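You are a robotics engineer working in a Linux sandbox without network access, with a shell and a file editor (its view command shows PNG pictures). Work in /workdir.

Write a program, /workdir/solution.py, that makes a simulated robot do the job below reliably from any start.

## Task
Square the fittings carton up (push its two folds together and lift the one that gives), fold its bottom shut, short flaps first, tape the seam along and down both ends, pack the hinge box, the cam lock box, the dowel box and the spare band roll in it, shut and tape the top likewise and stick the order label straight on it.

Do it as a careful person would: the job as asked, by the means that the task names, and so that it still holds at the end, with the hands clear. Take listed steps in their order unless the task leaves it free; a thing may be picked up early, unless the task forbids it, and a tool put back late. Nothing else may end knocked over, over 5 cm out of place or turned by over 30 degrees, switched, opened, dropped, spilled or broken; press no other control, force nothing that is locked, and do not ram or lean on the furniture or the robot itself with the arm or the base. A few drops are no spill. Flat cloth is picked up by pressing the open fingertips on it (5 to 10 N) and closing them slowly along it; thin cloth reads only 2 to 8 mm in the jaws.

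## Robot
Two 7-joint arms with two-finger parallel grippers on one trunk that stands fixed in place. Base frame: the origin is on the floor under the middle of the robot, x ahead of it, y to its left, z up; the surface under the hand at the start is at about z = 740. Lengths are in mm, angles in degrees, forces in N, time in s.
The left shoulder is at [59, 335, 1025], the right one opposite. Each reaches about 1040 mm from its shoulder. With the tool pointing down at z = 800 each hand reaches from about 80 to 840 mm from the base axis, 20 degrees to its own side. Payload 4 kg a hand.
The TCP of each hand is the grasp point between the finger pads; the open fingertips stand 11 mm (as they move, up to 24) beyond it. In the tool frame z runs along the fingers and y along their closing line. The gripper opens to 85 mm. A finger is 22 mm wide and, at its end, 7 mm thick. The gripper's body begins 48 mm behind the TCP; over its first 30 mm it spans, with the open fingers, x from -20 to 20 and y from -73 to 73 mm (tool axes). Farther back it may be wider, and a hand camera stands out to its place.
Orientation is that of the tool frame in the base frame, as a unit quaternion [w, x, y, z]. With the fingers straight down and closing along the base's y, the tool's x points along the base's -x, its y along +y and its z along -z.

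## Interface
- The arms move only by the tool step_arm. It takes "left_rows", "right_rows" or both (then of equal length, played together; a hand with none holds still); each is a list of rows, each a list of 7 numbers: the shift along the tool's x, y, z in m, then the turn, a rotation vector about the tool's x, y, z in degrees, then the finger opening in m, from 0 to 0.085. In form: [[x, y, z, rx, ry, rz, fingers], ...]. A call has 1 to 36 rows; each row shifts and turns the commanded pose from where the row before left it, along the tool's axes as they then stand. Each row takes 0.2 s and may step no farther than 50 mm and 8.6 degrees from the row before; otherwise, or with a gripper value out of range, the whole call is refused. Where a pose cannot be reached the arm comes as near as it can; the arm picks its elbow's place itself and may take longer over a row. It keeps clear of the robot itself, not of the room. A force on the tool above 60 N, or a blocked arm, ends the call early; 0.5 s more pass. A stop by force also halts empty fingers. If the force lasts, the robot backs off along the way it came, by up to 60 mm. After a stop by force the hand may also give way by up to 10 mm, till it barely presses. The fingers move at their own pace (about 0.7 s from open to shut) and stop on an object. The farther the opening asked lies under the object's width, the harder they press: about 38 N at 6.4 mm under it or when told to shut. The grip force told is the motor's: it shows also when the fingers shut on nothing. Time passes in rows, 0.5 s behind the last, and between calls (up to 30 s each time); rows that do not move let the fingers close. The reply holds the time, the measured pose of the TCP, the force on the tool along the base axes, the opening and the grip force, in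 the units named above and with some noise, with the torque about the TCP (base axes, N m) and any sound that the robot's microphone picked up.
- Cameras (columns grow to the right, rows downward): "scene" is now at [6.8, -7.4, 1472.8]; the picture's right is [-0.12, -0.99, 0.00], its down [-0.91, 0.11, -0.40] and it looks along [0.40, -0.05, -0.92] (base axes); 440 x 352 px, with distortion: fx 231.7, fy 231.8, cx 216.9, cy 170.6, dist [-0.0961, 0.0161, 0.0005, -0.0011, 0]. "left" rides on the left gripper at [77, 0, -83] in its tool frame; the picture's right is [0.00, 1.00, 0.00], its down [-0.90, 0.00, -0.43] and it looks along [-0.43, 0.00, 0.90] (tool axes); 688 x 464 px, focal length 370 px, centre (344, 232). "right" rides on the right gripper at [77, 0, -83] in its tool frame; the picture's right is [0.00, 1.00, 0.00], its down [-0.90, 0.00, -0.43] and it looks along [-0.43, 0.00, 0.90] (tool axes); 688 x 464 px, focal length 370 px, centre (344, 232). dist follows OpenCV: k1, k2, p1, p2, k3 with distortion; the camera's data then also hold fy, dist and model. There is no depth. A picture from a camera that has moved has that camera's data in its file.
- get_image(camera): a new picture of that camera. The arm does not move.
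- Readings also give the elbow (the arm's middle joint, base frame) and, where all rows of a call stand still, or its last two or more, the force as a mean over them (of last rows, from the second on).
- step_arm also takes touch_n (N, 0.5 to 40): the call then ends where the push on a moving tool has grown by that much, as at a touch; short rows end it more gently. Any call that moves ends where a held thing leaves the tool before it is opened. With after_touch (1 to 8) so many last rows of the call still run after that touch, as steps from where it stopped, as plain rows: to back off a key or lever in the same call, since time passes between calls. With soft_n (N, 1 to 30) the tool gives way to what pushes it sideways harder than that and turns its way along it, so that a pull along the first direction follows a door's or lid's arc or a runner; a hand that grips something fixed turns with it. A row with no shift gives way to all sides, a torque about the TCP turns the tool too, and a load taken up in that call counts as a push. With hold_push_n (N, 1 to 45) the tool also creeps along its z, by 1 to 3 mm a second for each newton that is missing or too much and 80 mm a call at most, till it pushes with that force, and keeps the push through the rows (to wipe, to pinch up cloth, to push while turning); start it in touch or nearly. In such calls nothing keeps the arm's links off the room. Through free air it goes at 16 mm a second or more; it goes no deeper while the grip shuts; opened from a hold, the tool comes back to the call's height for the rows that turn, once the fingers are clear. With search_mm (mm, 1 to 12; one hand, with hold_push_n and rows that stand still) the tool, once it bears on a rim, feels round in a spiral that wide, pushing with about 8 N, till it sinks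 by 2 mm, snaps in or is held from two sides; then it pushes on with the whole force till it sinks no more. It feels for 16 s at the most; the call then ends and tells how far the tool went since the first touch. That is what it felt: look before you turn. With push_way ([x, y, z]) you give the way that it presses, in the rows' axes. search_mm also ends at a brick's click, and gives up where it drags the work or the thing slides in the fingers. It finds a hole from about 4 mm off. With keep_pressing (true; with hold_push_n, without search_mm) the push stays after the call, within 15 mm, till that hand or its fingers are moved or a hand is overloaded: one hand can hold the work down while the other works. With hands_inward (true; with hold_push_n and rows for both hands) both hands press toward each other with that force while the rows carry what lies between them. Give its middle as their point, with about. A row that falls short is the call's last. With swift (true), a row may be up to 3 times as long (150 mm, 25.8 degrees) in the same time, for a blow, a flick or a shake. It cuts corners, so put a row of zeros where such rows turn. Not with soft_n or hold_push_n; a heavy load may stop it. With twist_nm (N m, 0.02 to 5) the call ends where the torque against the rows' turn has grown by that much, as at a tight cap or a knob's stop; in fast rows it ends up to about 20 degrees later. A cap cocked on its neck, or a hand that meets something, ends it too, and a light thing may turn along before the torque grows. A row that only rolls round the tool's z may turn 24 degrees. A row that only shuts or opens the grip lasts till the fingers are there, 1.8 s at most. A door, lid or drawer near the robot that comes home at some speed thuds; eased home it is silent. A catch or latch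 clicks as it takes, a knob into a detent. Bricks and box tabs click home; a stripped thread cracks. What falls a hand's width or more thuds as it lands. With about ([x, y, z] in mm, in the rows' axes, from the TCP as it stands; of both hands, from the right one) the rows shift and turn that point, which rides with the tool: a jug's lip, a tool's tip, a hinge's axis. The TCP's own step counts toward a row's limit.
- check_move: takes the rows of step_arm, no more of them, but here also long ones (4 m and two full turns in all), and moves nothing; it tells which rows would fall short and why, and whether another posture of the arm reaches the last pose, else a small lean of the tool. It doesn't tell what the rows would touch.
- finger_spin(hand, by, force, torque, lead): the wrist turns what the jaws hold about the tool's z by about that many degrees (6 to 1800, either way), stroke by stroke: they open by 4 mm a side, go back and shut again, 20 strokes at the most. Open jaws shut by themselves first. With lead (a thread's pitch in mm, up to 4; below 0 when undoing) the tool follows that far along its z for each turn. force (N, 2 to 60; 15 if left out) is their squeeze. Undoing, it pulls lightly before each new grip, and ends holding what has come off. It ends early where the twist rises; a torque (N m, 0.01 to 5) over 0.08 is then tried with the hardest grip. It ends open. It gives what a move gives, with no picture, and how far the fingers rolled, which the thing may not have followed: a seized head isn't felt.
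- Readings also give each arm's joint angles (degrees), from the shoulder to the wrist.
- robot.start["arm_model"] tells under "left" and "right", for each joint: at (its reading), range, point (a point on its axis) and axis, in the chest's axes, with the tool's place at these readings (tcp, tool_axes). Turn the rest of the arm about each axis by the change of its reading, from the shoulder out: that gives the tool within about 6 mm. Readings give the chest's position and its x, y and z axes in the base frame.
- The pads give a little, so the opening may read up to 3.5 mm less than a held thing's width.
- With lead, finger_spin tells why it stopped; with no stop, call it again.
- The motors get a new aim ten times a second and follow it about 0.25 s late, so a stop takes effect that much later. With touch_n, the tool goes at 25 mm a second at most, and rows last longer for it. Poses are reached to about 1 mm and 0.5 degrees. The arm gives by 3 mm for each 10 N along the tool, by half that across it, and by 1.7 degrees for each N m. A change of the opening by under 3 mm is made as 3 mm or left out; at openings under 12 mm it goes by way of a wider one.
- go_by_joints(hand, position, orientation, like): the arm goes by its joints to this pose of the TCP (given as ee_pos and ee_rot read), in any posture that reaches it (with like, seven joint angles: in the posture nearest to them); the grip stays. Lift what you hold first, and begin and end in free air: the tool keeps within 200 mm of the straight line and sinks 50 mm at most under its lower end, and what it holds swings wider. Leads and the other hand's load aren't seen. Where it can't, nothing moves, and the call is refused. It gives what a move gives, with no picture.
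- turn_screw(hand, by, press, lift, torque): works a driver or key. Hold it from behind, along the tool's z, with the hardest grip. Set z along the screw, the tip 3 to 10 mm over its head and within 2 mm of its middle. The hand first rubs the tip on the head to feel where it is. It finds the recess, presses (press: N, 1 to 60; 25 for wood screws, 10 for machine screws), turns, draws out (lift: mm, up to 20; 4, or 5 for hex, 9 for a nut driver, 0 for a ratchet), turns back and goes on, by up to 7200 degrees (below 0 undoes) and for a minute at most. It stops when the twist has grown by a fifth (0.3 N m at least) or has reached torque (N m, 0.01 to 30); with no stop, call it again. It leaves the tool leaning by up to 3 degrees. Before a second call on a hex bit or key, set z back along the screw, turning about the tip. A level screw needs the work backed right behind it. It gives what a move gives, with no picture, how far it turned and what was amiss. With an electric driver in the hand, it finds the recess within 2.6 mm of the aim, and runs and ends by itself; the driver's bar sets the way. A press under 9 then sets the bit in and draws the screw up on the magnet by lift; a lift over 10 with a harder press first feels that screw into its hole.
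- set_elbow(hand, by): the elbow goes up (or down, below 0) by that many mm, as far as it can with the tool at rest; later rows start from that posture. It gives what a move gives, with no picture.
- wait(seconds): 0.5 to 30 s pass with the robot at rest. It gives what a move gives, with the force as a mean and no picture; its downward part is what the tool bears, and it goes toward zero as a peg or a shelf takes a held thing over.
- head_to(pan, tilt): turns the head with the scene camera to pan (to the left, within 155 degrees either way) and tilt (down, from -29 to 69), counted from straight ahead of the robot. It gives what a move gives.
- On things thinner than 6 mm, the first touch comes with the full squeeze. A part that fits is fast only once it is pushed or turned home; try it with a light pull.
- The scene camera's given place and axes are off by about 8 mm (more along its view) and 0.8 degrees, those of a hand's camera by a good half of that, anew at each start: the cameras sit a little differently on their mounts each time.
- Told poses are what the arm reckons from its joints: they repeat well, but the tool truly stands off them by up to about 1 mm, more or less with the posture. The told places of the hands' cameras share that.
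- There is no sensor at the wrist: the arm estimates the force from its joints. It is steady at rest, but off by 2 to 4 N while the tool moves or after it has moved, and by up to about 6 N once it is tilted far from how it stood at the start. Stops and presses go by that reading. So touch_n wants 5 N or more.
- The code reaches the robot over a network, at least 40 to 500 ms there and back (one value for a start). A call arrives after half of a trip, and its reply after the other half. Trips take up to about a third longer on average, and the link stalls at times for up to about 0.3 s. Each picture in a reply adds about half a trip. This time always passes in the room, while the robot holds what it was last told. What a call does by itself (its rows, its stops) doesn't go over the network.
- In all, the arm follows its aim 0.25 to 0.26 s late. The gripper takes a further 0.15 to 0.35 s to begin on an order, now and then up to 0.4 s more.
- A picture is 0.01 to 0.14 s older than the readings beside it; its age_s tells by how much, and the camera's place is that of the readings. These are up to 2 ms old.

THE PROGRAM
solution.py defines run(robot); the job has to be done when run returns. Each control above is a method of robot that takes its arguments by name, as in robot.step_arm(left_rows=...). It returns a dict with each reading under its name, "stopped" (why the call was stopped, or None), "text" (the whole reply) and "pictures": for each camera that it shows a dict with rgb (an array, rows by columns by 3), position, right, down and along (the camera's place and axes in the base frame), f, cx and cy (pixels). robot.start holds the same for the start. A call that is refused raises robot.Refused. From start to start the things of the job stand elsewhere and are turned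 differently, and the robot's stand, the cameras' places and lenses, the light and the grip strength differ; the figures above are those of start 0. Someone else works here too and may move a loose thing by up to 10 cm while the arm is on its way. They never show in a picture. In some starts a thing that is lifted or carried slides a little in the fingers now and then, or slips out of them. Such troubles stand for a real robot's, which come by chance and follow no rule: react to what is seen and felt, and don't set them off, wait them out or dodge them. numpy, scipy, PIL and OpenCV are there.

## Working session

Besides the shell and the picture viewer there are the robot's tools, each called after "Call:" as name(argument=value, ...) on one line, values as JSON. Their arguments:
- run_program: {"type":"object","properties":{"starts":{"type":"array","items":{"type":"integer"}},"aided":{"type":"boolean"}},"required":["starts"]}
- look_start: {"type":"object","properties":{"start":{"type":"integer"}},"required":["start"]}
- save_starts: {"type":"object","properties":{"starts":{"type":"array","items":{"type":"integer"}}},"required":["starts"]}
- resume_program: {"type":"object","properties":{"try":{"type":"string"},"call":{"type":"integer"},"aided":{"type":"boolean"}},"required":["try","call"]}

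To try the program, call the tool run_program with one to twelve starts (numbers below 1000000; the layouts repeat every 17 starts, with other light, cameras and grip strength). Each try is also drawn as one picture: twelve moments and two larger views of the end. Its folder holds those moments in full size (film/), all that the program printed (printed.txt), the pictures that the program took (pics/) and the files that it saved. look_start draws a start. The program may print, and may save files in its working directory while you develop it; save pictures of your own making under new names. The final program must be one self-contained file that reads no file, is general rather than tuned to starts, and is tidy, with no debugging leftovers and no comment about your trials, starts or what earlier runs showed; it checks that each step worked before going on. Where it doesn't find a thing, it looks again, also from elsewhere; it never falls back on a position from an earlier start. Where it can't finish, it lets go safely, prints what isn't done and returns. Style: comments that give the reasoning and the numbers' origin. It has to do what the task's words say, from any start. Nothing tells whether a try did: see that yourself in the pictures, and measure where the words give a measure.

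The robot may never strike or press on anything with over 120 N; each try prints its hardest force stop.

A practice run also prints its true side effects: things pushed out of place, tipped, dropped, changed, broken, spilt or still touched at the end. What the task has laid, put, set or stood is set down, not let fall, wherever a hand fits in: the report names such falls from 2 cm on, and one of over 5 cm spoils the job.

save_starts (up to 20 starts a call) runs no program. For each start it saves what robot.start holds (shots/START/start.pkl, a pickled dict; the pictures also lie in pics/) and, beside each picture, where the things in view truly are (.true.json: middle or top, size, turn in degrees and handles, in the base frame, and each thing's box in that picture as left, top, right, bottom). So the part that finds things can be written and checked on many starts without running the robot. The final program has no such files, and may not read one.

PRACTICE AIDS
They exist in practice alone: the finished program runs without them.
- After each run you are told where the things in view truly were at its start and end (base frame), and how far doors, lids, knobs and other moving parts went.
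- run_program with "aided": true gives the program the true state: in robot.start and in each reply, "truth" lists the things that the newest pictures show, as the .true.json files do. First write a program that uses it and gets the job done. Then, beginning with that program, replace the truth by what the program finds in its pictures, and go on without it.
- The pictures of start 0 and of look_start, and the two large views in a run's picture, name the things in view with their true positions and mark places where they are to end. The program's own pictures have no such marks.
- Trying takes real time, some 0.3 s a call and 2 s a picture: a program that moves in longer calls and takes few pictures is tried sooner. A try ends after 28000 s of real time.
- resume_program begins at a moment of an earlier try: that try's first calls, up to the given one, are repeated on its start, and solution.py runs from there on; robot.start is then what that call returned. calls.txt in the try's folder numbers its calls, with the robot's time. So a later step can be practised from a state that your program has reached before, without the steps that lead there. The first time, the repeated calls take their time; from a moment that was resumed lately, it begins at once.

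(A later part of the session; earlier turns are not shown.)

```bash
            self.tilt[h] = max(rooms, key=lambda tilt: min(rooms[tilt], 60) - abs(tilt - turn * .6) / 3)
            self.margin = min(self.margin, rooms[self.tilt[h]])

    def poses(self, gap, part=slice(None)):
        return {h: [wall_pose(h, p, self.half + gap, self.tilt[h] - t, self.inner[h]) for p, t in self.way[part]] for h in HANDS}

    def above(self, place):
        place = place.but(z=max(place.middle[2] + 175, TABLE + 245))
        return {h: self.arm[h].within_reach(wall_pose(h, place, self.half + 50, 15, self.inner[h])) for h in HANDS}


def carry(body, eyes, end, by_ends=True, flip=False):
    """Squeezes the carton between both hands and brings it to end."""
    def hover(place):
        plan = Carry(body, place, end, by_ends, flip)
        return {h: [pose] + plan.poses(0)[h] for h, pose in plan.above(plan.start).items()}

    def squeeze(place):
        """Each hand aims 7 mm into the wall, which takes some 10 N."""
        return (body.lag(RIGHT) - body.lag(LEFT)) @ place.u

    plan = Carry(body, approach(body, eyes, CARTON, hover, *HANDS, SCENE), end, by_ends, flip)
    first, last = slice(1), slice(-1, None)
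    body.feel(**plan.poses(22, first))
    body.move(mm=5, rest=2, **plan.poses(-7, first))
    expect(7 < squeeze(plan.start) < 22, 'the carton is not between the hands')
    body.move(mm=15, deg=5, rest=2, **plan.poses(-7, slice(1, None)))
    held = squeeze(plan.end)
    body.move(mm=8, **plan.poses(22, last))
    body.move(**plan.above(plan.end))
    expect(held > 5, 'the carton slipped out of the hands')


def swing(body, eyes, goal):
    """Slides and yaws the standing carton: by its ends while they point more to the sides, else by its long walls."""
    while not eyes.place[CARTON].near(goal, 25, 7):
        start = eyes.place[CARTON].facing(0)
        end = goal.but(z=start.middle[2]).facing(start.yaw)
        for change in (-133, -47, 47, 133):
            if min(start.yaw, end.yaw) + 8 < change < max(start.yaw, end.yaw) - 8:
                end = start.toward(end, (change - start.yaw) / (end.yaw - start.yaw))
        carry(body, eyes, end, abs(wrap((start.yaw + end.yaw) / 2, 180)) > 47)
        eyes.note(CARTON, end)


# ---------------------------------------------------------------- folding the flaps

CREASE_TIME = 10        # a crease held this long springs back by 40 %; longer gains nothing


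def flap_pose(hinge, inward, angle, R, radius, gap=0):
    """Fingertips on the outer face of a flap that is folded inward by angle."""
    along, face = cos(angle) * Z + sin(angle) * inward, sin(angle) * Z - cos(angle) * inward
    corner = 10.5 * abs(R[:, 0] @ face) + 6.5 * abs(R[:, 1] @ face)
    return by_tip(hinge + radius * along + (2.5 + corner + gap) * face, R)


def fold_short_flaps(body, eyes):
    """Folds both at once, as one alone would push the carton away. Creased to 130 degrees,
    just short of the goods, they come to rest near 78."""
    def pose(box, hand, angle, gap=0):
        inward = SIDE[hand] * box.facing(-90).u
        hinge = box.at(z=SHORT_HINGE) - (HALF_LENGTH - 1.5) * inward
        return flap_pose(hinge, inward, angle, frame(leaning(inward, 15), -inward), 55, gap)

    def hover(box):
        return {h: [body.arm[h].within_reach(shifted(pose(box, h, 0, 35), 100 * Z)), pose(box, h, 130)] for h in HANDS}

    box = approach(body, eyes, CARTON, hover, *HANDS, SCENE).facing(-90)
    body.feel(**{h: pose(box, h, 0, 18) for h in HANDS})
    body.move(mm=8, **{h: [pose(box, h, a) for a in (0, 15, 30, 45, 60, 75, 90, 105, 118, 130)] for h in HANDS})
    body.wait(CREASE_TIME)
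    body.move(mm=8, **{h: [pose(box, h, a) for a in (115, 100, 85, 68)] for h in HANDS})
    body.shift(**{h: 90 * Z - SIDE[h] * 70 * box.u for h in HANDS})


def fold_long_flaps(body, eyes):
    """A long flap jams on the short ones unless these lie flat, so the left hand holds them down
    for the right flap, which then holds them for the left one."""
    def hinge(box, hand):
        return box.at(-70, SIDE[hand] * (HALF_WIDTH - 1.5), LONG_HINGE)

    def on_edge(box, angle, gap=0):
        """Pressing on the flap's edge pins the light carton, where a push on its face would slide it."""
        w, press = box.w, np.interp(angle, [10, 35], [4.5, 1.5]) - gap
        point = (FLAP - press) * (cos(angle) * Z + sin(angle) * w) + 1.5 * (sin(angle) * Z - cos(angle) * w)
        return by_tip(hinge(box, RIGHT) + point, frame(leaning(w, np.interp(angle, [15, 45], [20, 40])), -w))

    def on_face(box, hand, angle, lean, radius, gap=0):
        inward = -SIDE[hand] * box.w
        return flap_pose(hinge(box, hand), inward, angle, frame(leaning(inward, lean), -box.w), radius, gap)

    def holding(box, height=0):
        return by_tip(box.at(0, 30, LONG_HINGE - 6 + height), frame(leaning(-box.w, 10), -box.w), 85)

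    def hover(box):
        box = box.facing(0)
        return {RIGHT: [shifted(on_edge(box, 0, 70), -80 * box.w), on_edge(box, 0), on_edge(box, 60)],
                LEFT: [body.arm[LEFT].within_reach(shifted(holding(box, 135), 40 * box.w)), holding(box)]}

    box = approach(body, eyes, CARTON, hover, *HANDS, SCENE).facing(0)
    body.move(left=holding(box, 100))
    body.feel(left=holding(box, 35))
    body.move(left=holding(box), mm=8)
    body.move(right=on_edge(box, 0, 20))
    body.move(right=[on_edge(box, a) for a in (0, 5, 10, 15, 20, 27, 35, 45)]
              + [on_face(box, RIGHT, a, 50, r) for a, r in ((60, 60), (75, 52), (90, 45), (101, 45))], mm=5, rest=2)
    expect(norm(body.lag(RIGHT)) < 13, 'the right long flap jams')
    body.move(left=holding(box, 105))
    body.move(left=[shifted(on_face(box, LEFT, 0, 30, 50, 25), 60 * Z), on_face(box, LEFT, 0, 30, 50, 15)])
    body.move(left=[on_face(box, LEFT, a, 30, 50) for a in (0, 15, 30, 45, 60, 75, 90, 99)], mm=8, rest=2)
    expect(norm(body.lag(LEFT)) < 13, 'the left long flap jams')
    body.wait(CREASE_TIME)
    body.shift(mm=10, **{h: 70 * Z + SIDE[h] * 40 * box.w for h in HANDS})
    body.shift(**{h: 50 * Z + SIDE[h] * 70 * box.w for h in HANDS})


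# ---------------------------------------------------------------- taping

ROLLER = vec(183, 32, 8)    # in the tool's axes, with the gun gripped just behind its roll
START, END = -38, -42       # of the roller under the top: well down the ends, and short of the other seam's tape
LEAN = 53                   # keeps the blade off the near corner; it cuts at 39


def gun_pose(box, u, height, lean):
    """The pose that has the roller u along the seam and height over the top, with the gun nose down
    and its handle leaning toward the near end."""
    R = frame(box.w, leaning(box.u, lean))
    return box.at(u, 0, HALF_HEIGHT + height) - R @ ROLLER, R


def beside_pose(box):
    """The left fingertips on the left flap, leaning away from the gun's path."""
    return by_tip(box.at(0, 53, HALF_HEIGHT - 2), frame(leaning(-box.w, 45), -box.w), 60)


def handle_pose(gun, height=0):
    return gun.at(z=GUN_GRIP + height), frame(-Z, gun.u)


def hold_shut(body, eyes):
    """The left fingertips, one on each long flap, hold the near end down."""
    def pose(box, height=0):
        box = box.facing(0)
        return by_tip(box.at(-75, 0, HALF_HEIGHT - 9 + height), frame(leaning(box.u, 12), -box.u), 56)

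    def hover(box):
        eye = box.at(z=330) - 260 * box.facing(0).w
        return {LEFT: [body.arm[LEFT].within_reach(pose(box, 130)), pose(box)],
                RIGHT: body.arm[RIGHT].within_reach(eye_pose(eye, box.middle, -box.facing(0).w))}

    box = approach(body, eyes, CARTON, hover, *HANDS, SCENE)
    body.move(left=pose(box, 70))
    body.move(left=pose(box), mm=8, rest=2)
    expect(4 < body.lag(LEFT)[2] < 14, 'the long flaps do not lie shut')
    return box.facing(0)


def take_gun(body, eyes):
    def hover(gun):
        return {RIGHT: [body.arm[RIGHT].within_reach((*handle_pose(gun, 240), 50)), handle_pose(gun)]}

    gun = approach(body, eyes, GUN, hover, RIGHT)
    body.move(right=handle_pose(gun, 60))
    body.feel(right=handle_pose(gun))
    body.grip(RIGHT, 0)
    expect(19 < body.opening(RIGHT) < 25, 'the handle of the tape gun is not in the fingers')
    body.carrying[RIGHT] = GUN
    body.move(right=[handle_pose(gun, 60), body.arm[RIGHT].within_reach(handle_pose(gun, 300))], rest=0)


def gun_slide(body, eyes):
    """How the gun lies in the hand now: its weight turns it a little between the pads."""
    solids = [(s - GUN_GRIP * Z) * (1, -1, -1) for s in GUN_MODEL.solids()]
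    slide = eyes.slide(RIGHT, GUN_MODEL.colour, solids, (RIGHT, SCENE))
    return np.zeros(3) if slide is None else slide


def lay_gun(body, eyes, home):
    body.fly(right=body.arm[RIGHT].within_reach(handle_pose(home, 300)))
    body.move(right=handle_pose(home, 110))
    slide = gun_slide(body, eyes)
    body.move(right=despite(slide, handle_pose(home, 40)), rest=0)
    body.move(right=despite(slide, handle_pose(home)), mm=5, rest=2)
    del body.carrying[RIGHT]
    body.grip(RIGHT, 50)
    body.move(right=[handle_pose(home, 60), body.arm[RIGHT].within_reach(handle_pose(home, 240))])
    eyes.note(GUN, home)


def tape_seam(body, eyes, box):
    """Up the far end, along the seam and down the near end, where a tilt brings the blade down."""
    def way(*points):
        return [despite(slide, gun_pose(box, *point)) for point in points]

    def press(normal, wanted):
        """Presses the roller on until the hand is held off by wanted, in mm; tells how much farther that was."""
        farther = 0
        for _ in range(3):
            miss = wanted - (body.lag(RIGHT) - free) @ normal
            if abs(miss) > 1:
                step = np.clip(2 * miss, -4, 6)
                body.shift(right=-step * normal, mm=3, rest=3)
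                farther += step
        expect(abs(farther) < 15, 'the roller does not meet the carton as it should')
        return farther

    slide = np.zeros(3)
    body.fly(right=way((160, 40, 0), (145, END, 0), (118, 8, 0), (40, 8, 0), (-40, 8, 25), (-120, 8, LEAN), (-145, END, 30)))
    slide = gun_slide(body, eyes)
    expect(abs(slide[2]) < 13 and abs(slide[0]) < 15, 'the tape gun has slid in the fingers')
    body.move(right=way((150, 40, 0), (145, START, 0)), mm=15, rest=3)
    free, body.heard = body.lag(RIGHT), ''
    body.move(right=way((116, START, 0)), mm=4, rest=3)
    box = Place(*box.at(-press(box.u, 4)), box.yaw)
    body.move(right=way((116, -20, 0), (117, -5, 0), (118, 8, 0), (116, 15, 0), (105, 14, 0), (98, 8, 0)), mm=4, rest=2)
    expect('rip' in body.heard, 'the tape did not take')
    slide = slide - (press(Z, 5.5), 0, 0)
    body.move(right=way((40, 8, 0)), mm=4)
    # The tape now holds the flaps: the left hand makes way and pins the carton from the side.
    aside = beside_pose(box)
    body.shift(left=50 * Z)
    body.shift(left=100 * box.w)
    body.fly(left=shifted(aside, 45 * Z + 15 * box.w))
    body.move(left=shifted(aside, 20 * Z))
    body.move(left=aside, mm=6)
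    body.move(right=way((0, 8, 10), (-40, 8, 27), (-80, 8, 44), (-105, 8, LEAN)), mm=5, deg=2.5)
    body.move(right=way((-116, 8, LEAN), (-121, 2, LEAN), (-118, -9, LEAN)), mm=3, rest=2)
    box = Place(*box.at(press(-box.u, 4)), box.yaw)
    body.move(right=way((-118, END, LEAN)), mm=4)
    body.heard = ''
    for u, lean in ((-120, 40), (-122, 35), (-122, 30), (-120, 26)):
        if 'snap' not in body.heard:
            body.move(right=way((u, END, lean)), mm=4, deg=2, rest=2)
    cut = 'snap' in body.heard
    body.move(right=way((-145, END, 30)), mm=6)
    body.move(right=way((-150, 60, 20)))
    body.shift(left=40 * Z, mm=15)
    body.shift(left=60 * Z + 80 * box.w)
    expect(cut, 'the tape was not cut')


def bare_seam(body, eyes):
    """The shares of the seam and of the near end's tape that show bare card, which is paler than tape."""
    def hover(box):
        box = box.facing(0)
        return {LEFT: body.arm[LEFT].within_reach(eye_pose(box.at(-260, 30, 300), box.at(-40, 0, 40), X))}

    box = approach(body, eyes, CARTON, hover, LEFT, SCENE).facing(0)
    view = eyes.view(LEFT)

    def depth(points):
        r, g, b = np.moveaxis(view.read(view.rgb, view.project(box.put(np.array(points)))), -1, 0)
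        return np.median((r - b) / (r + g + b + .05), axis=-1)

    card = np.median(depth([[(u, w, HALF_HEIGHT) for w in (-60, -45, 45, 60)] for u in range(-100, 101, 10)]))
    top = depth([[(u, w, HALF_HEIGHT) for w in (-12, -8, 8, 12)] for u in range(-105, 106, 5)])
    end = depth([[(-HALF_LENGTH, w, HALF_HEIGHT - down) for w in (-12, -6, 6, 12)] for down in range(6, 27, 4)])
    return np.mean(top < 1.35 * card), np.mean(end < 1.35 * card)


# ---------------------------------------------------------------- the goods

# Where each goes: along the carton, and in the first or second row.
SLOTS = dict(zip(GOODS, ((-47, 0), (55, 0), (-50, 1), (50, 1))))


def good_size(eyes, name):
    return np.ptp(eyes.model[name].solids()[0], axis=0)


def grip_height(size):
    """Low enough for a full hold, with the fingertips still clear of the flat carton."""
    return np.clip(size[2], 28, 36)


def pick_poses(body, eyes, name, good, obstacles):
    """The grip on a good that keeps off the obstacles and that the left arm reaches best, tilted no more than it must.

    Returns its gap to the obstacles, the grip, and a pose over it."""
    size = good_size(eyes, name)
    arm, point = body.arm[LEFT], good.but(z=TABLE + grip_height(size)).middle
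    away = unit((point - arm.shoulder) * vec(1, 1, 0))
    options = []
    for way in (good.u, -good.u) if size[0] > size[1] + 1 else [heading(a) for a in range(-120, 121, 30)]:
        tilted = [frame(leaning(away, tilt), way) for tilt in range(0, 31, 3)]
        R = next((R for R in tilted if arm.room((point + 55 * Z, R)) > 3), tilted[-1])
        above = arm.within_reach((point + 200 * Z, R, 85))
        strain = body.route(LEFT, above)[0]
        for spare in (26, 14):
            opening = min(85, size[1] + spare)
            gap = min(hand_gap((point + up * Z, R, opening), obstacles) for up in (0, 30, 60, 100))
            options.append((strain - 5 * min(gap, 8) - spare / 2, gap, (point, R, opening), above))
    return min(options, key=lambda option: option[0])[1:]


def take_good(body, eyes, name, *cameras):
    """Returns how it hangs in the fingers, in the tool's axes."""
    def hover(good):
        _, grip, above = pick_poses(body, eyes, name, good, eyes.others(name))
        return {LEFT: [above, grip]}

    good = approach(body, eyes, name, hover, LEFT, *cameras)
    _, grip, _ = pick_poses(body, eyes, name, good, eyes.others(name))
    body.move(left=shifted(grip, 55 * Z))
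    body.feel(left=grip)
    body.grip(LEFT, good_size(eyes, name)[1] - 4)
    expect(body.now['left_grip_force'] > 8, f'the {name} is not in the fingers')
    body.carrying[LEFT] = name
    solids = [(s - grip[0]) @ grip[1] for s in eyes.solids(name)]
    body.move(left=[shifted(grip[:2], 55 * Z), body.arm[LEFT].within_reach(shifted(grip[:2], 220 * Z))], mm=25)
    return solids


def set_aside(body, eyes, zone):
    """Sets the good that the left hand holds down on a free spot outside the zone."""
    name, arm, R = body.carrying[LEFT], body.arm[LEFT], frame(-Z, X)
    size = good_size(eyes, name)
    spots = eyes.spots(20, size[0] / 2 + 15)
    body_of = block((-size[0] / 2, size[0] / 2), (-size[1] / 2 - 25, size[1] / 2 + 25), (0,))[:, :2]
    outline = np.linspace(body_of, body_of[[1, 3, 0, 2]], 5).reshape(-1, 2)
    others = np.c_[eyes.others(name)[::3, :2], np.full(len(eyes.others(name)[::3]), 10)]
    others = np.vstack([others, zone])

    def merit(spot):
        return min(clearance(others, spot + outline), 20) + min(arm.room((vec(*spot, TABLE + 100), R)), 40) / 2 - abs(spot[1] - 350) / 50

    spot = max(spots[spots[:, 1] > eyes.place[CARTON].middle[1] + 150], key=merit)
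    point = vec(*spot, TABLE + grip_height(size))
    body.fly(left=[arm.within_reach((point + 220 * Z, R)), (point, R)])
    body.move(left=(point + 70 * Z, R))
    body.feel(left=(point + 35 * Z, R))
    body.move(left=(point, R), mm=5, rest=2)
    del body.carrying[LEFT]
    body.grip(LEFT, min(85, size[1] + 16))
    body.move(left=[(point + 60 * Z, R), arm.within_reach((point + 200 * Z, R))])
    eyes.note(name, Place(*point, 0))


def pack_pose(box, u, w, lean, height):
    """The hand fits between the flaps only with its fingers closing across the carton and its camera toward
    the middle. It is then 136 wide in 150, so it has to lean by a degree for each mm that it goes aside."""
    return box.at(u, w, FLOOR + height - box.middle[2]), frame(leaning(box.w, lean), -np.sign(u) * box.u)


def watch_pose(body, box):
    """The right hand's camera looks into the carton from the right."""
    return body.arm[RIGHT].within_reach(eye_pose(box.middle + (-60, -270, 300), box.middle, -Y))


def put_good(body, eyes, solids):
    """Sets the good down in its slot. The hand can't get near a long wall,
    so the first row is then pushed up to it with shut fingers."""
    name = body.carrying[LEFT]
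    size, (u, row) = good_size(eyes, name), SLOTS[name]
    w, lean = (-19, -15) if row else (13, 10)
    low = grip_height(size) * cos(lean) + size[1] / 2 * abs(sin(lean))

    def hover(box):
        box = box.facing(-90)
        return {LEFT: [body.arm[LEFT].within_reach(pack_pose(box, u, 0, 0, 240)), pack_pose(box, u, 13, 10, 35),
                       pack_pose(box, u, -24, -17, 35)]}

    def pose(w, lean, height):
        return pack_pose(box, u, w, lean, height)

    box = approach(body, eyes, CARTON, hover, RIGHT, SCENE).facing(-90)
    if body.now['left_grip_force'] < 5:
        raise Slipped(f'the {body.carrying.pop(LEFT)} is no longer in the fingers')
    body.move(left=pose(0, 0, 225))
    try:
        body.feel(left=[pose(0, 0, 98), pose(w, lean, low + 38)])
        body.move(left=pose(w, lean, low + 14), mm=6, rest=2)
        blocked = norm(body.lag(LEFT)) > 9
        if not blocked:
            body.move(left=pose(w, lean, low), mm=4, rest=2)
        del body.carrying[LEFT], eyes.place[name]
        body.grip(LEFT, size[1] + 6)
        body.move(left=pose(w, lean, 72), mm=8)
        if not row and not blocked:
            flush = HALF_WIDTH - 3 - size[1] - 13
            body.move(left=[(*pose(0, 0, 72), 0), pose(-25, -17, 68)], mm=8, deg=5)
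            body.move(left=[pose(-25, -17, 35), pose(flush, 8, 35), pose(0, 0, 40)], mm=5, deg=4)
    finally:
        if body.pose(LEFT)[0][2] < FLOOR + 90:
            body.move(left=pose(0, 0, 90), mm=15, rest=0)
        body.move(left=pose(0, 0, 230), mm=20)


# ---------------------------------------------------------------- the label

def label_pose(label, way, tilt, opening=0, back=0):
    """Fingertips over and under the label's near left corner, pointing off its length by way."""
    ahead = heading(label.yaw + way)
    R = frame(leaning(ahead, 90 - tilt), np.cross(ahead, Z))
    return by_tip(label.at(-28, 15) - back * R[:, 2], R, opening)


def take_label(body, eyes):
    """The right arm is too near to lay its hand level there, so the left one reaches across.

    Returns the way that the fingers point on the label."""
    obstacles = eyes.others(LABEL)

    def best_grip(label):
        def merit(grip):
            poses = [label_pose(label, *grip, 26, back) for back in (0, 45)]
            gap = min(min(hand_gap(pose, obstacles) for pose in poses), 6)
            return min(body.arm[LEFT].room(*poses), 25) + 3 * gap - abs(grip[0] + 70) / 5 - grip[1] / 2
        return max(((way, tilt) for way in range(-90, -45, 4) for tilt in (8, 12, 16, 20, 24, 28)), key=merit)

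    def hover(label):
        grip = best_grip(label)
        before = label_pose(label, *grip, 26, 45)
        return {LEFT: [body.arm[LEFT].within_reach(shifted(before, 130 * Z)), before, label_pose(label, *grip)],
                RIGHT: body.arm[RIGHT].within_reach(eye_pose(label.middle + (20, -30, 400), label.middle, X))}

    label = approach(body, eyes, LABEL, hover, RIGHT)
    way, tilt = best_grip(label)
    body.move(left=shifted(label_pose(label, way, tilt, 26, 45), 60 * Z))
    body.feel(left=[label_pose(label, way, tilt, 26, 45), label_pose(label, way, tilt, 26)])
    body.grip(LEFT, 0)
    body.carrying[LEFT] = LABEL
    body.shift(left=-20 * label.u + 25 * Z, mm=3)
    body.shift(left=-40 * label.u + 120 * Z, mm=20)
    return way


def label_place(box):
    """As the leaflet shows it: in the middle of one long flap, along the seam."""
    box = box.facing(0)
    return Place(*box.at(0, 40, HALF_HEIGHT), box.yaw)


def stick_label(body, eyes, way):
    """The right hand sticks the free side down, the left one slides out, and the right one presses it all on."""
    def held(box, height):
        return shifted(label_pose(label_place(box), way, 10), height * Z)

    def hover(box):
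        w = box.facing(0).w
        return {LEFT: [held(box, 110), held(box, 9)],
                RIGHT: body.arm[RIGHT].within_reach(eye_pose(box.at(z=360) - 110 * w, box.at(z=50) + 30 * w, -w))}

    def dab(u, w, gap):
        return by_tip(place.at(u, w, gap), frame(leaning(place.w, 20), -place.w))

    box = approach(body, eyes, CARTON, hover, RIGHT, SCENE)
    place = label_place(box)
    body.move(left=held(box, 45), mm=15, rest=3)
    p, R, _ = label_pose(place, way, 0)
    slide = eyes.slide(LEFT, LABEL_MODEL.colour, [(s - p) @ R for s in LABEL_MODEL.at(place)], (RIGHT,))
    if slide is None:
        raise Slipped(f'the {body.carrying.pop(LEFT)} is not in the fingers')
    low = despite(slide, held(box, 9))
    body.move(left=[shifted(low, 30 * Z), low], mm=4, rest=2)
    body.fly(right=[dab(15, -15, 110), dab(15, -15, 0)])
    body.move(right=dab(15, -15, 20), mm=20)
    body.move(right=dab(15, -15, -5), mm=5, rest=2)
    del body.carrying[LEFT]
    body.move(left=(*shifted(low, 7 * Z)[:2], 16), rest=3)
    body.shift(left=-45 * low[1][:, 2], mm=3)
    body.shift(left=-60 * low[1][:, 2] + 120 * Z)
    spots = [(u, w) for w in (-20, 0, 20) for u in (32, 11, -11, -32)]
    body.move(right=[dab(15, -15, 14)] + [dab(u, w, gap) for u, w in spots for gap in (14, -5, -5, 14)], mm=10)
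    body.shift(right=80 * Z)


def label_skew(body, eyes):
    """By how many degrees the label on the carton is off the seam; None if there is none."""
    def hover(box):
        return {RIGHT: body.arm[RIGHT].within_reach(eye_pose(box.at(z=380), box.middle, X))}

    place = label_place(approach(body, eyes, CARTON, hover, RIGHT, SCENE))
    view = eyes.view(RIGHT)
    found, _, share, _ = fit(LABEL_MODEL, place, [view], [view.hidden], reaches=(25, 14, 8, 4, 3))
    return abs(wrap(found.yaw - place.yaw, 180)) if share > SEEN else None
E
cat > src/job.py <<'E'


# ---------------------------------------------------------------- where to work

TURNING = 160   # the carton needs this radius to swing or flip: 146 to its farthest corner


def clearance(discs, points):
    """The least gap between discs on the table (x, y, radius) and points."""
    return (cdist(points[:, :2], discs[:, :2]) - discs[:, 2]).min()


def discs(places, radius):
    return np.array([(*place.middle[:2], radius) for place in places])


def work_spots(body, eyes):
    """Where to stand the carton: across for flips and packing, and more or less lengthwise for taping,
    whose way uses up most of the right arm's reach."""
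    right, left = body.arm[RIGHT], body.arm[LEFT]
    fixed, goods = eyes.points(GUN, LABEL), [eyes.points(name) for name in GOODS]

    def space(x, y, front, back):
        """Goods can be moved, so they only count a little."""
        disc = vec(x, y, TURNING)[None]
        gap = min(x - eyes.front - front, eyes.to_leaflet(vec(x, y)) - back, clearance(disc, fixed))
        return 3 * min(gap, 15) - 6 * sum(clearance(disc, points) < 0 for points in goods) - abs(y - 40) / 10

    def taping(x, y, yaw):
        boxes = [Place(x, y, z, yaw) for z in (ON_FLAPS, ON_BOTTOM)]
        return min(min(right.room(gun_pose(b, 150, END, 0), gun_pose(b, 118, 15, 0), gun_pose(b, -121, 3, LEAN),
                                  gun_pose(b, -145, END, 30)), left.room(beside_pose(b))) for b in boxes)

    def turning(x, y):
        low = Place(x, y, ON_BOTTOM, -90)
        return min(Carry(body, low.but(z=ON_SIDE), low, True, True).margin, left.room(pack_pose(low, 55, 0, 0, 200)) + 20)

    grid = [(x, y) for x in eyes.front + np.arange(100, 300, 12) for y in range(-80, 221, 20)]
    # The gun's roll stands out 205 behind the middle at the height of the leaflet's foot.
    spaces = sorted(((space(x, y, 125, 205), x, y) for x, y in grid), reverse=True)
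    expect(spaces[0][0] > -120, 'there is no room to work')
    _, x, y, yaw = max((room + min(taping(x, y, yaw), 70) - abs(yaw + 10) / 2, x, y, yaw)
                       for room, x, y in spaces[:50] for yaw in range(-25, 26, 5))
    spaces = sorted(((space(*spot, 95, TURNING) - norm(vec(x, y) - spot) / 10, *spot) for spot in grid), reverse=True)
    across = max(spaces[:70:2], key=lambda s: s[0] + turning(*s[1:]))[1:]
    return Place(*across, ON_FLAPS, -90), Place(x, y, ON_FLAPS, yaw)


def swept(start, goal):
    """Points on the flat carton's outline as it is first shifted and then turned from start to goal."""
    corners = sheet((-FOLD, FOLD), (-124.5, 124.5), (0, 0))
    outline = np.linspace(corners, corners[[1, 3, 0, 2]], 13)[:12].reshape(-1, 3)
    between = goal.but(yaw=start.yaw)
    places = [start.toward(between, f) for f in np.linspace(0, 1, 5)] + [between.toward(goal, f) for f in np.linspace(0, 1, 6)]
    return np.array([place.put(outline) for place in places])


def squaring_zone(flat, goal, across):
    """Where no goods may be while the flat carton is dragged to goal, squared up and flipped."""
    zone = [discs([Place(*goal.at(-FOLD - 20, ALONG), 0)], 42), discs([squared(goal), across], TURNING)]
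    if goal is not flat:
        points = swept(flat, goal)[1:].reshape(-1, 3)
        zone.append(np.c_[points[:, :2], np.full(len(points), 8)])
    return np.vstack(zone)


def squaring_place(body, eyes, across):
    """Where to square the carton up: as it lies, or dragged to where fingers fit at its folds and it is in good reach."""
    flat = eyes.place[CARTON]
    fixed, goods = eyes.points(GUN, LABEL), [eyes.points(name)[::3] for name in GOODS]
    fixed_discs = np.c_[fixed[::2, :2], np.zeros(len(fixed[::2]))]

    def gaps(outline):
        return min(clearance(fixed_discs, outline), eyes.to_leaflet(outline).min())

    def merit(goal):
        left, right = fold_poses(goal)
        lying = squared(goal)
        needs = [hand_gap(right, fixed) - 6, clearance(discs([lying], TURNING), fixed),
                 eyes.to_leaflet(lying.middle) - TURNING, min(goal.at(u, -48)[0] for u in (-FOLD, FOLD)) - eyes.front - 20,
                 body.arm[LEFT].room(shifted(left, 65 * Z)) - 5, body.arm[RIGHT].room(shifted(right, 65 * Z)) - 5]
        return (5 * sum(min(need, 0) for need in needs) - norm((lying.middle - across.middle)[:2]) / 4
                - max(0, abs(goal.yaw + 90) - 12) * 4 - (goal is not flat) * (20 + norm(goal.middle - flat.middle) / 10))

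    def on_the_way(goal):
        outlines, zone = swept(flat, goal), squaring_zone(flat, goal, across)
        scrape = min(0, gaps(outlines.reshape(-1, 3)) - min(gaps(outlines[0]) - 1, 8))
        return 10 * scrape - 15 * sum(clearance(zone, points) < 0 for points in goods)

    goals = [Place(*flat.middle + (dx, dy, 0), yaw) for dx in range(-150, 76, 15) for dy in range(-120, 136, 15)
             for yaw in {np.clip(flat.yaw, -100, -80), -90}]
    return max([flat] + sorted(goals, key=merit)[-120:], key=lambda goal: merit(goal) + on_the_way(goal))


# ---------------------------------------------------------------- the job

class Job:
    """The form that the carton is in tells which step comes next."""

    def __init__(self, robot):
        self.body = Body(robot)
        self.eyes = Eyes(self.body)
        self.surveyed = self.labelled = False
        self.across = self.spot = self.gun_home = self.label_way = None
        self.tapings = {}       # form: how often its seam was taped; None once it is found good
        self.flaws = []
        self.steps = [
            ('square the carton up', self.square), ('stand it bottom up', self.flip),
            ('fold the short bottom flaps', self.short_flaps), ('fold the long bottom flaps', self.long_flaps),
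            ('tape the bottom', self.tape), ('turn it over', self.turn_over), ('stand it upright', self.flip),
            ('pack it and fold the short top flaps', self.pack), ('fold the long top flaps', self.long_flaps),
            ('tape the top', self.tape), ('stick the label on', self.label)]

    def stage(self):
        return FORMS.index(self.eyes.model[CARTON])

    def reached(self, place=None):
        """Notes the next form; the next look checks it."""
        self.eyes.note(CARTON, place or self.eyes.place[CARTON], FORMS[self.stage() + 1])

    def loose_goods(self):
        return [name for name in GOODS if name in self.eyes.place]

    def work_zone(self):
        return discs([self.across, self.spot], TURNING)

    def clear(self, zone):
        """Sets aside the goods that lie in the zone, or that could not be picked up past the open carton."""
        body, eyes = self.body, self.eyes
        corners = FORMS[7].at(self.across.but(z=ON_BOTTOM))
        carton = np.vstack([np.linspace(s[i], s[j], 12) for s in corners for i in range(len(s)) for j in range(i)])
        in_the_way = [name for name in self.loose_goods() if clearance(zone, eyes.points(name)) < 0
                      or self.stage() <= 7 and pick_poses(body, eyes, name, eyes.place[name], carton)[0] < 8]
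        for name in sorted(in_the_way, key=lambda n: -pick_poses(body, eyes, n, eyes.place[n], eyes.others(n))[0]):
            park(body, eyes, RIGHT)
            take_good(body, eyes, name)
            set_aside(body, eyes, np.vstack([zone, discs([self.across], TURNING + 35)]))

    def square(self):
        body, eyes = self.body, self.eyes
        if not self.surveyed:
            survey(body, eyes)
            missing = find(body, eyes, GUN, LABEL, *GOODS)
            expect(not missing, 'not in sight: ' + ', '.join(missing))
            self.surveyed, self.gun_home = True, eyes.place[GUN]
        self.across, self.spot = work_spots(body, eyes)
        flat = eyes.place[CARTON]
        goal = squaring_place(body, eyes, self.across)
        self.clear(np.vstack([squaring_zone(flat, goal, self.across), self.work_zone()]))
        if goal is not flat:
            drag(body, eyes, goal)
        square_up(body, eyes)
        self.reached(squared(eyes.place[CARTON]))

    def flip(self):
        end = self.across.but(z=FORMS[self.stage() + 1].height)
        carry(self.body, self.eyes, end, flip=True)
        self.reached(end)

    def short_flaps(self):
        swing(self.body, self.eyes, self.across)
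        fold_short_flaps(self.body, self.eyes)
        self.reached()

    def long_flaps(self):
        swing(self.body, self.eyes, self.spot)
        fold_long_flaps(self.body, self.eyes)
        self.reached()

    def tape(self, again=False):
        body, eyes = self.body, self.eyes
        if not eyes.place[CARTON].near(self.spot, 35, 12):
            swing(body, eyes, self.spot)
        box = hold_shut(body, eyes)
        take_gun(body, eyes)
        tape_seam(body, eyes, box)
        if not again:
            self.reached()
        lay_gun(body, eyes, self.gun_home)

    def check_tape(self):
        """Looks at the seam once, and tapes it again if it shows bare card."""
        form = self.stage()
        while self.tapings.setdefault(form, 1):
            top, end = bare_seam(self.body, self.eyes)
            if max(top / .1, end / .4) < 1 or self.tapings[form] == 1:
                self.flaws += ['the tape leaves card bare'] * int(max(top / .1, end / .4) >= 1)
                self.tapings[form] = None
            else:
                self.tapings[form] += 1
                self.tape(again=True)

    def turn_over(self):
        self.check_tape()
        swing(self.body, self.eyes, self.across)
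        self.flip()

    def pack(self):
        body, eyes = self.body, self.eyes
        swing(body, eyes, self.across)
        for name in self.loose_goods():
            body.fly(right=watch_pose(body, eyes.place[CARTON]))
            put_good(body, eyes, take_good(body, eyes, name))
        self.short_flaps()

    def label(self):
        body, eyes = self.body, self.eyes
        if LEFT not in body.carrying:
            self.check_tape()
            self.label_way = take_label(body, eyes)
        stick_label(body, eyes, self.label_way)
        self.labelled = True
        park(body, eyes, LEFT)
        skew = label_skew(body, eyes)
        if skew is None or skew > 8:
            self.flaws.append('the label is not straight on the carton')

    def let_go(self):
        """Backs both hands off whatever they touch, lays down the gun or a good, and parks."""
        body, eyes = self.body, self.eyes
        body.aim = {h: (*body.pose(h), body.aim[h][2] if h in body.carrying else body.opening(h)) for h in HANDS}
        if RIGHT not in body.carrying and body.opening(RIGHT) < 30 and body.now['right_grip_force'] > 8:
            body.grip(RIGHT, min(85, body.opening(RIGHT) + 12))
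        for h in HANDS:
            p, R, _ = body.aim[h]
            back = p - 35 * R[:, 2] * (h not in body.carrying)
            up = max(0, 1060 + 120 * (body.carrying.get(h) == GUN) - p[2])
            body.move(mm=20, **{h: [(back, R), body.arm[h].within_reach((back + up * Z, R))]})
        park(body, eyes, LEFT)
        if RIGHT in body.carrying:
            lay_gun(body, eyes, self.gun_home)
        park(body, eyes, RIGHT)
        if body.carrying.get(LEFT) in GOODS:
            set_aside(body, eyes, self.work_zone())

    def take_stock(self):
        """Finds out how things stand: the last step may have failed, or done its work all the same."""
        body, eyes, stage = self.body, self.eyes, self.stage()
        if not self.surveyed:
            return
        turning = stage in (5, 6) or stage == 7 and len(self.loose_goods()) == len(GOODS)
        first, last = (4 if stage == 5 else 5, 8) if turning else (max(stage - 1, 7 if stage >= 7 else 0), stage + 1)
        eyes.stances[CARTON] = FORMS[first:last + 1]
        missing = find(body, eyes, CARTON, GUN, *self.loose_goods(), *[LABEL] * (LEFT not in body.carrying))
        expect(CARTON not in missing, 'the carton is in none of the forms that it should have')

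    def run(self):
        failures = dict.fromkeys(range(len(FORMS)), 0)
        sound = True
        while not self.labelled:
            stage = self.stage()
            try:
                if not sound:
                    self.let_go()
                    self.take_stock()
                    sound, stage = True, self.stage()
                self.steps[stage][1]()
            except Trouble as trouble:
                print(f'Trying to {self.steps[stage][0]}: {trouble}.')
                sound = False
                failures[stage] += 1
                if failures[stage] > 3:
                    break
        try:
            self.let_go()
        except Trouble as trouble:
            print(f'Clearing the hands: {trouble}.')
        undone = [] if self.labelled else [name for name, _ in self.steps[self.stage():]]
        print('Not done: ' + '; '.join(undone + self.flaws) + '.' if undone or self.flaws else 'The carton is packed, taped and labelled.')


def run(robot):
    Job(robot).run()
E
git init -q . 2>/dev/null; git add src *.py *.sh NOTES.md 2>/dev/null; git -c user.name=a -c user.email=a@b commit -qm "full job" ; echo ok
```

```text
okbash: git: command not found
```

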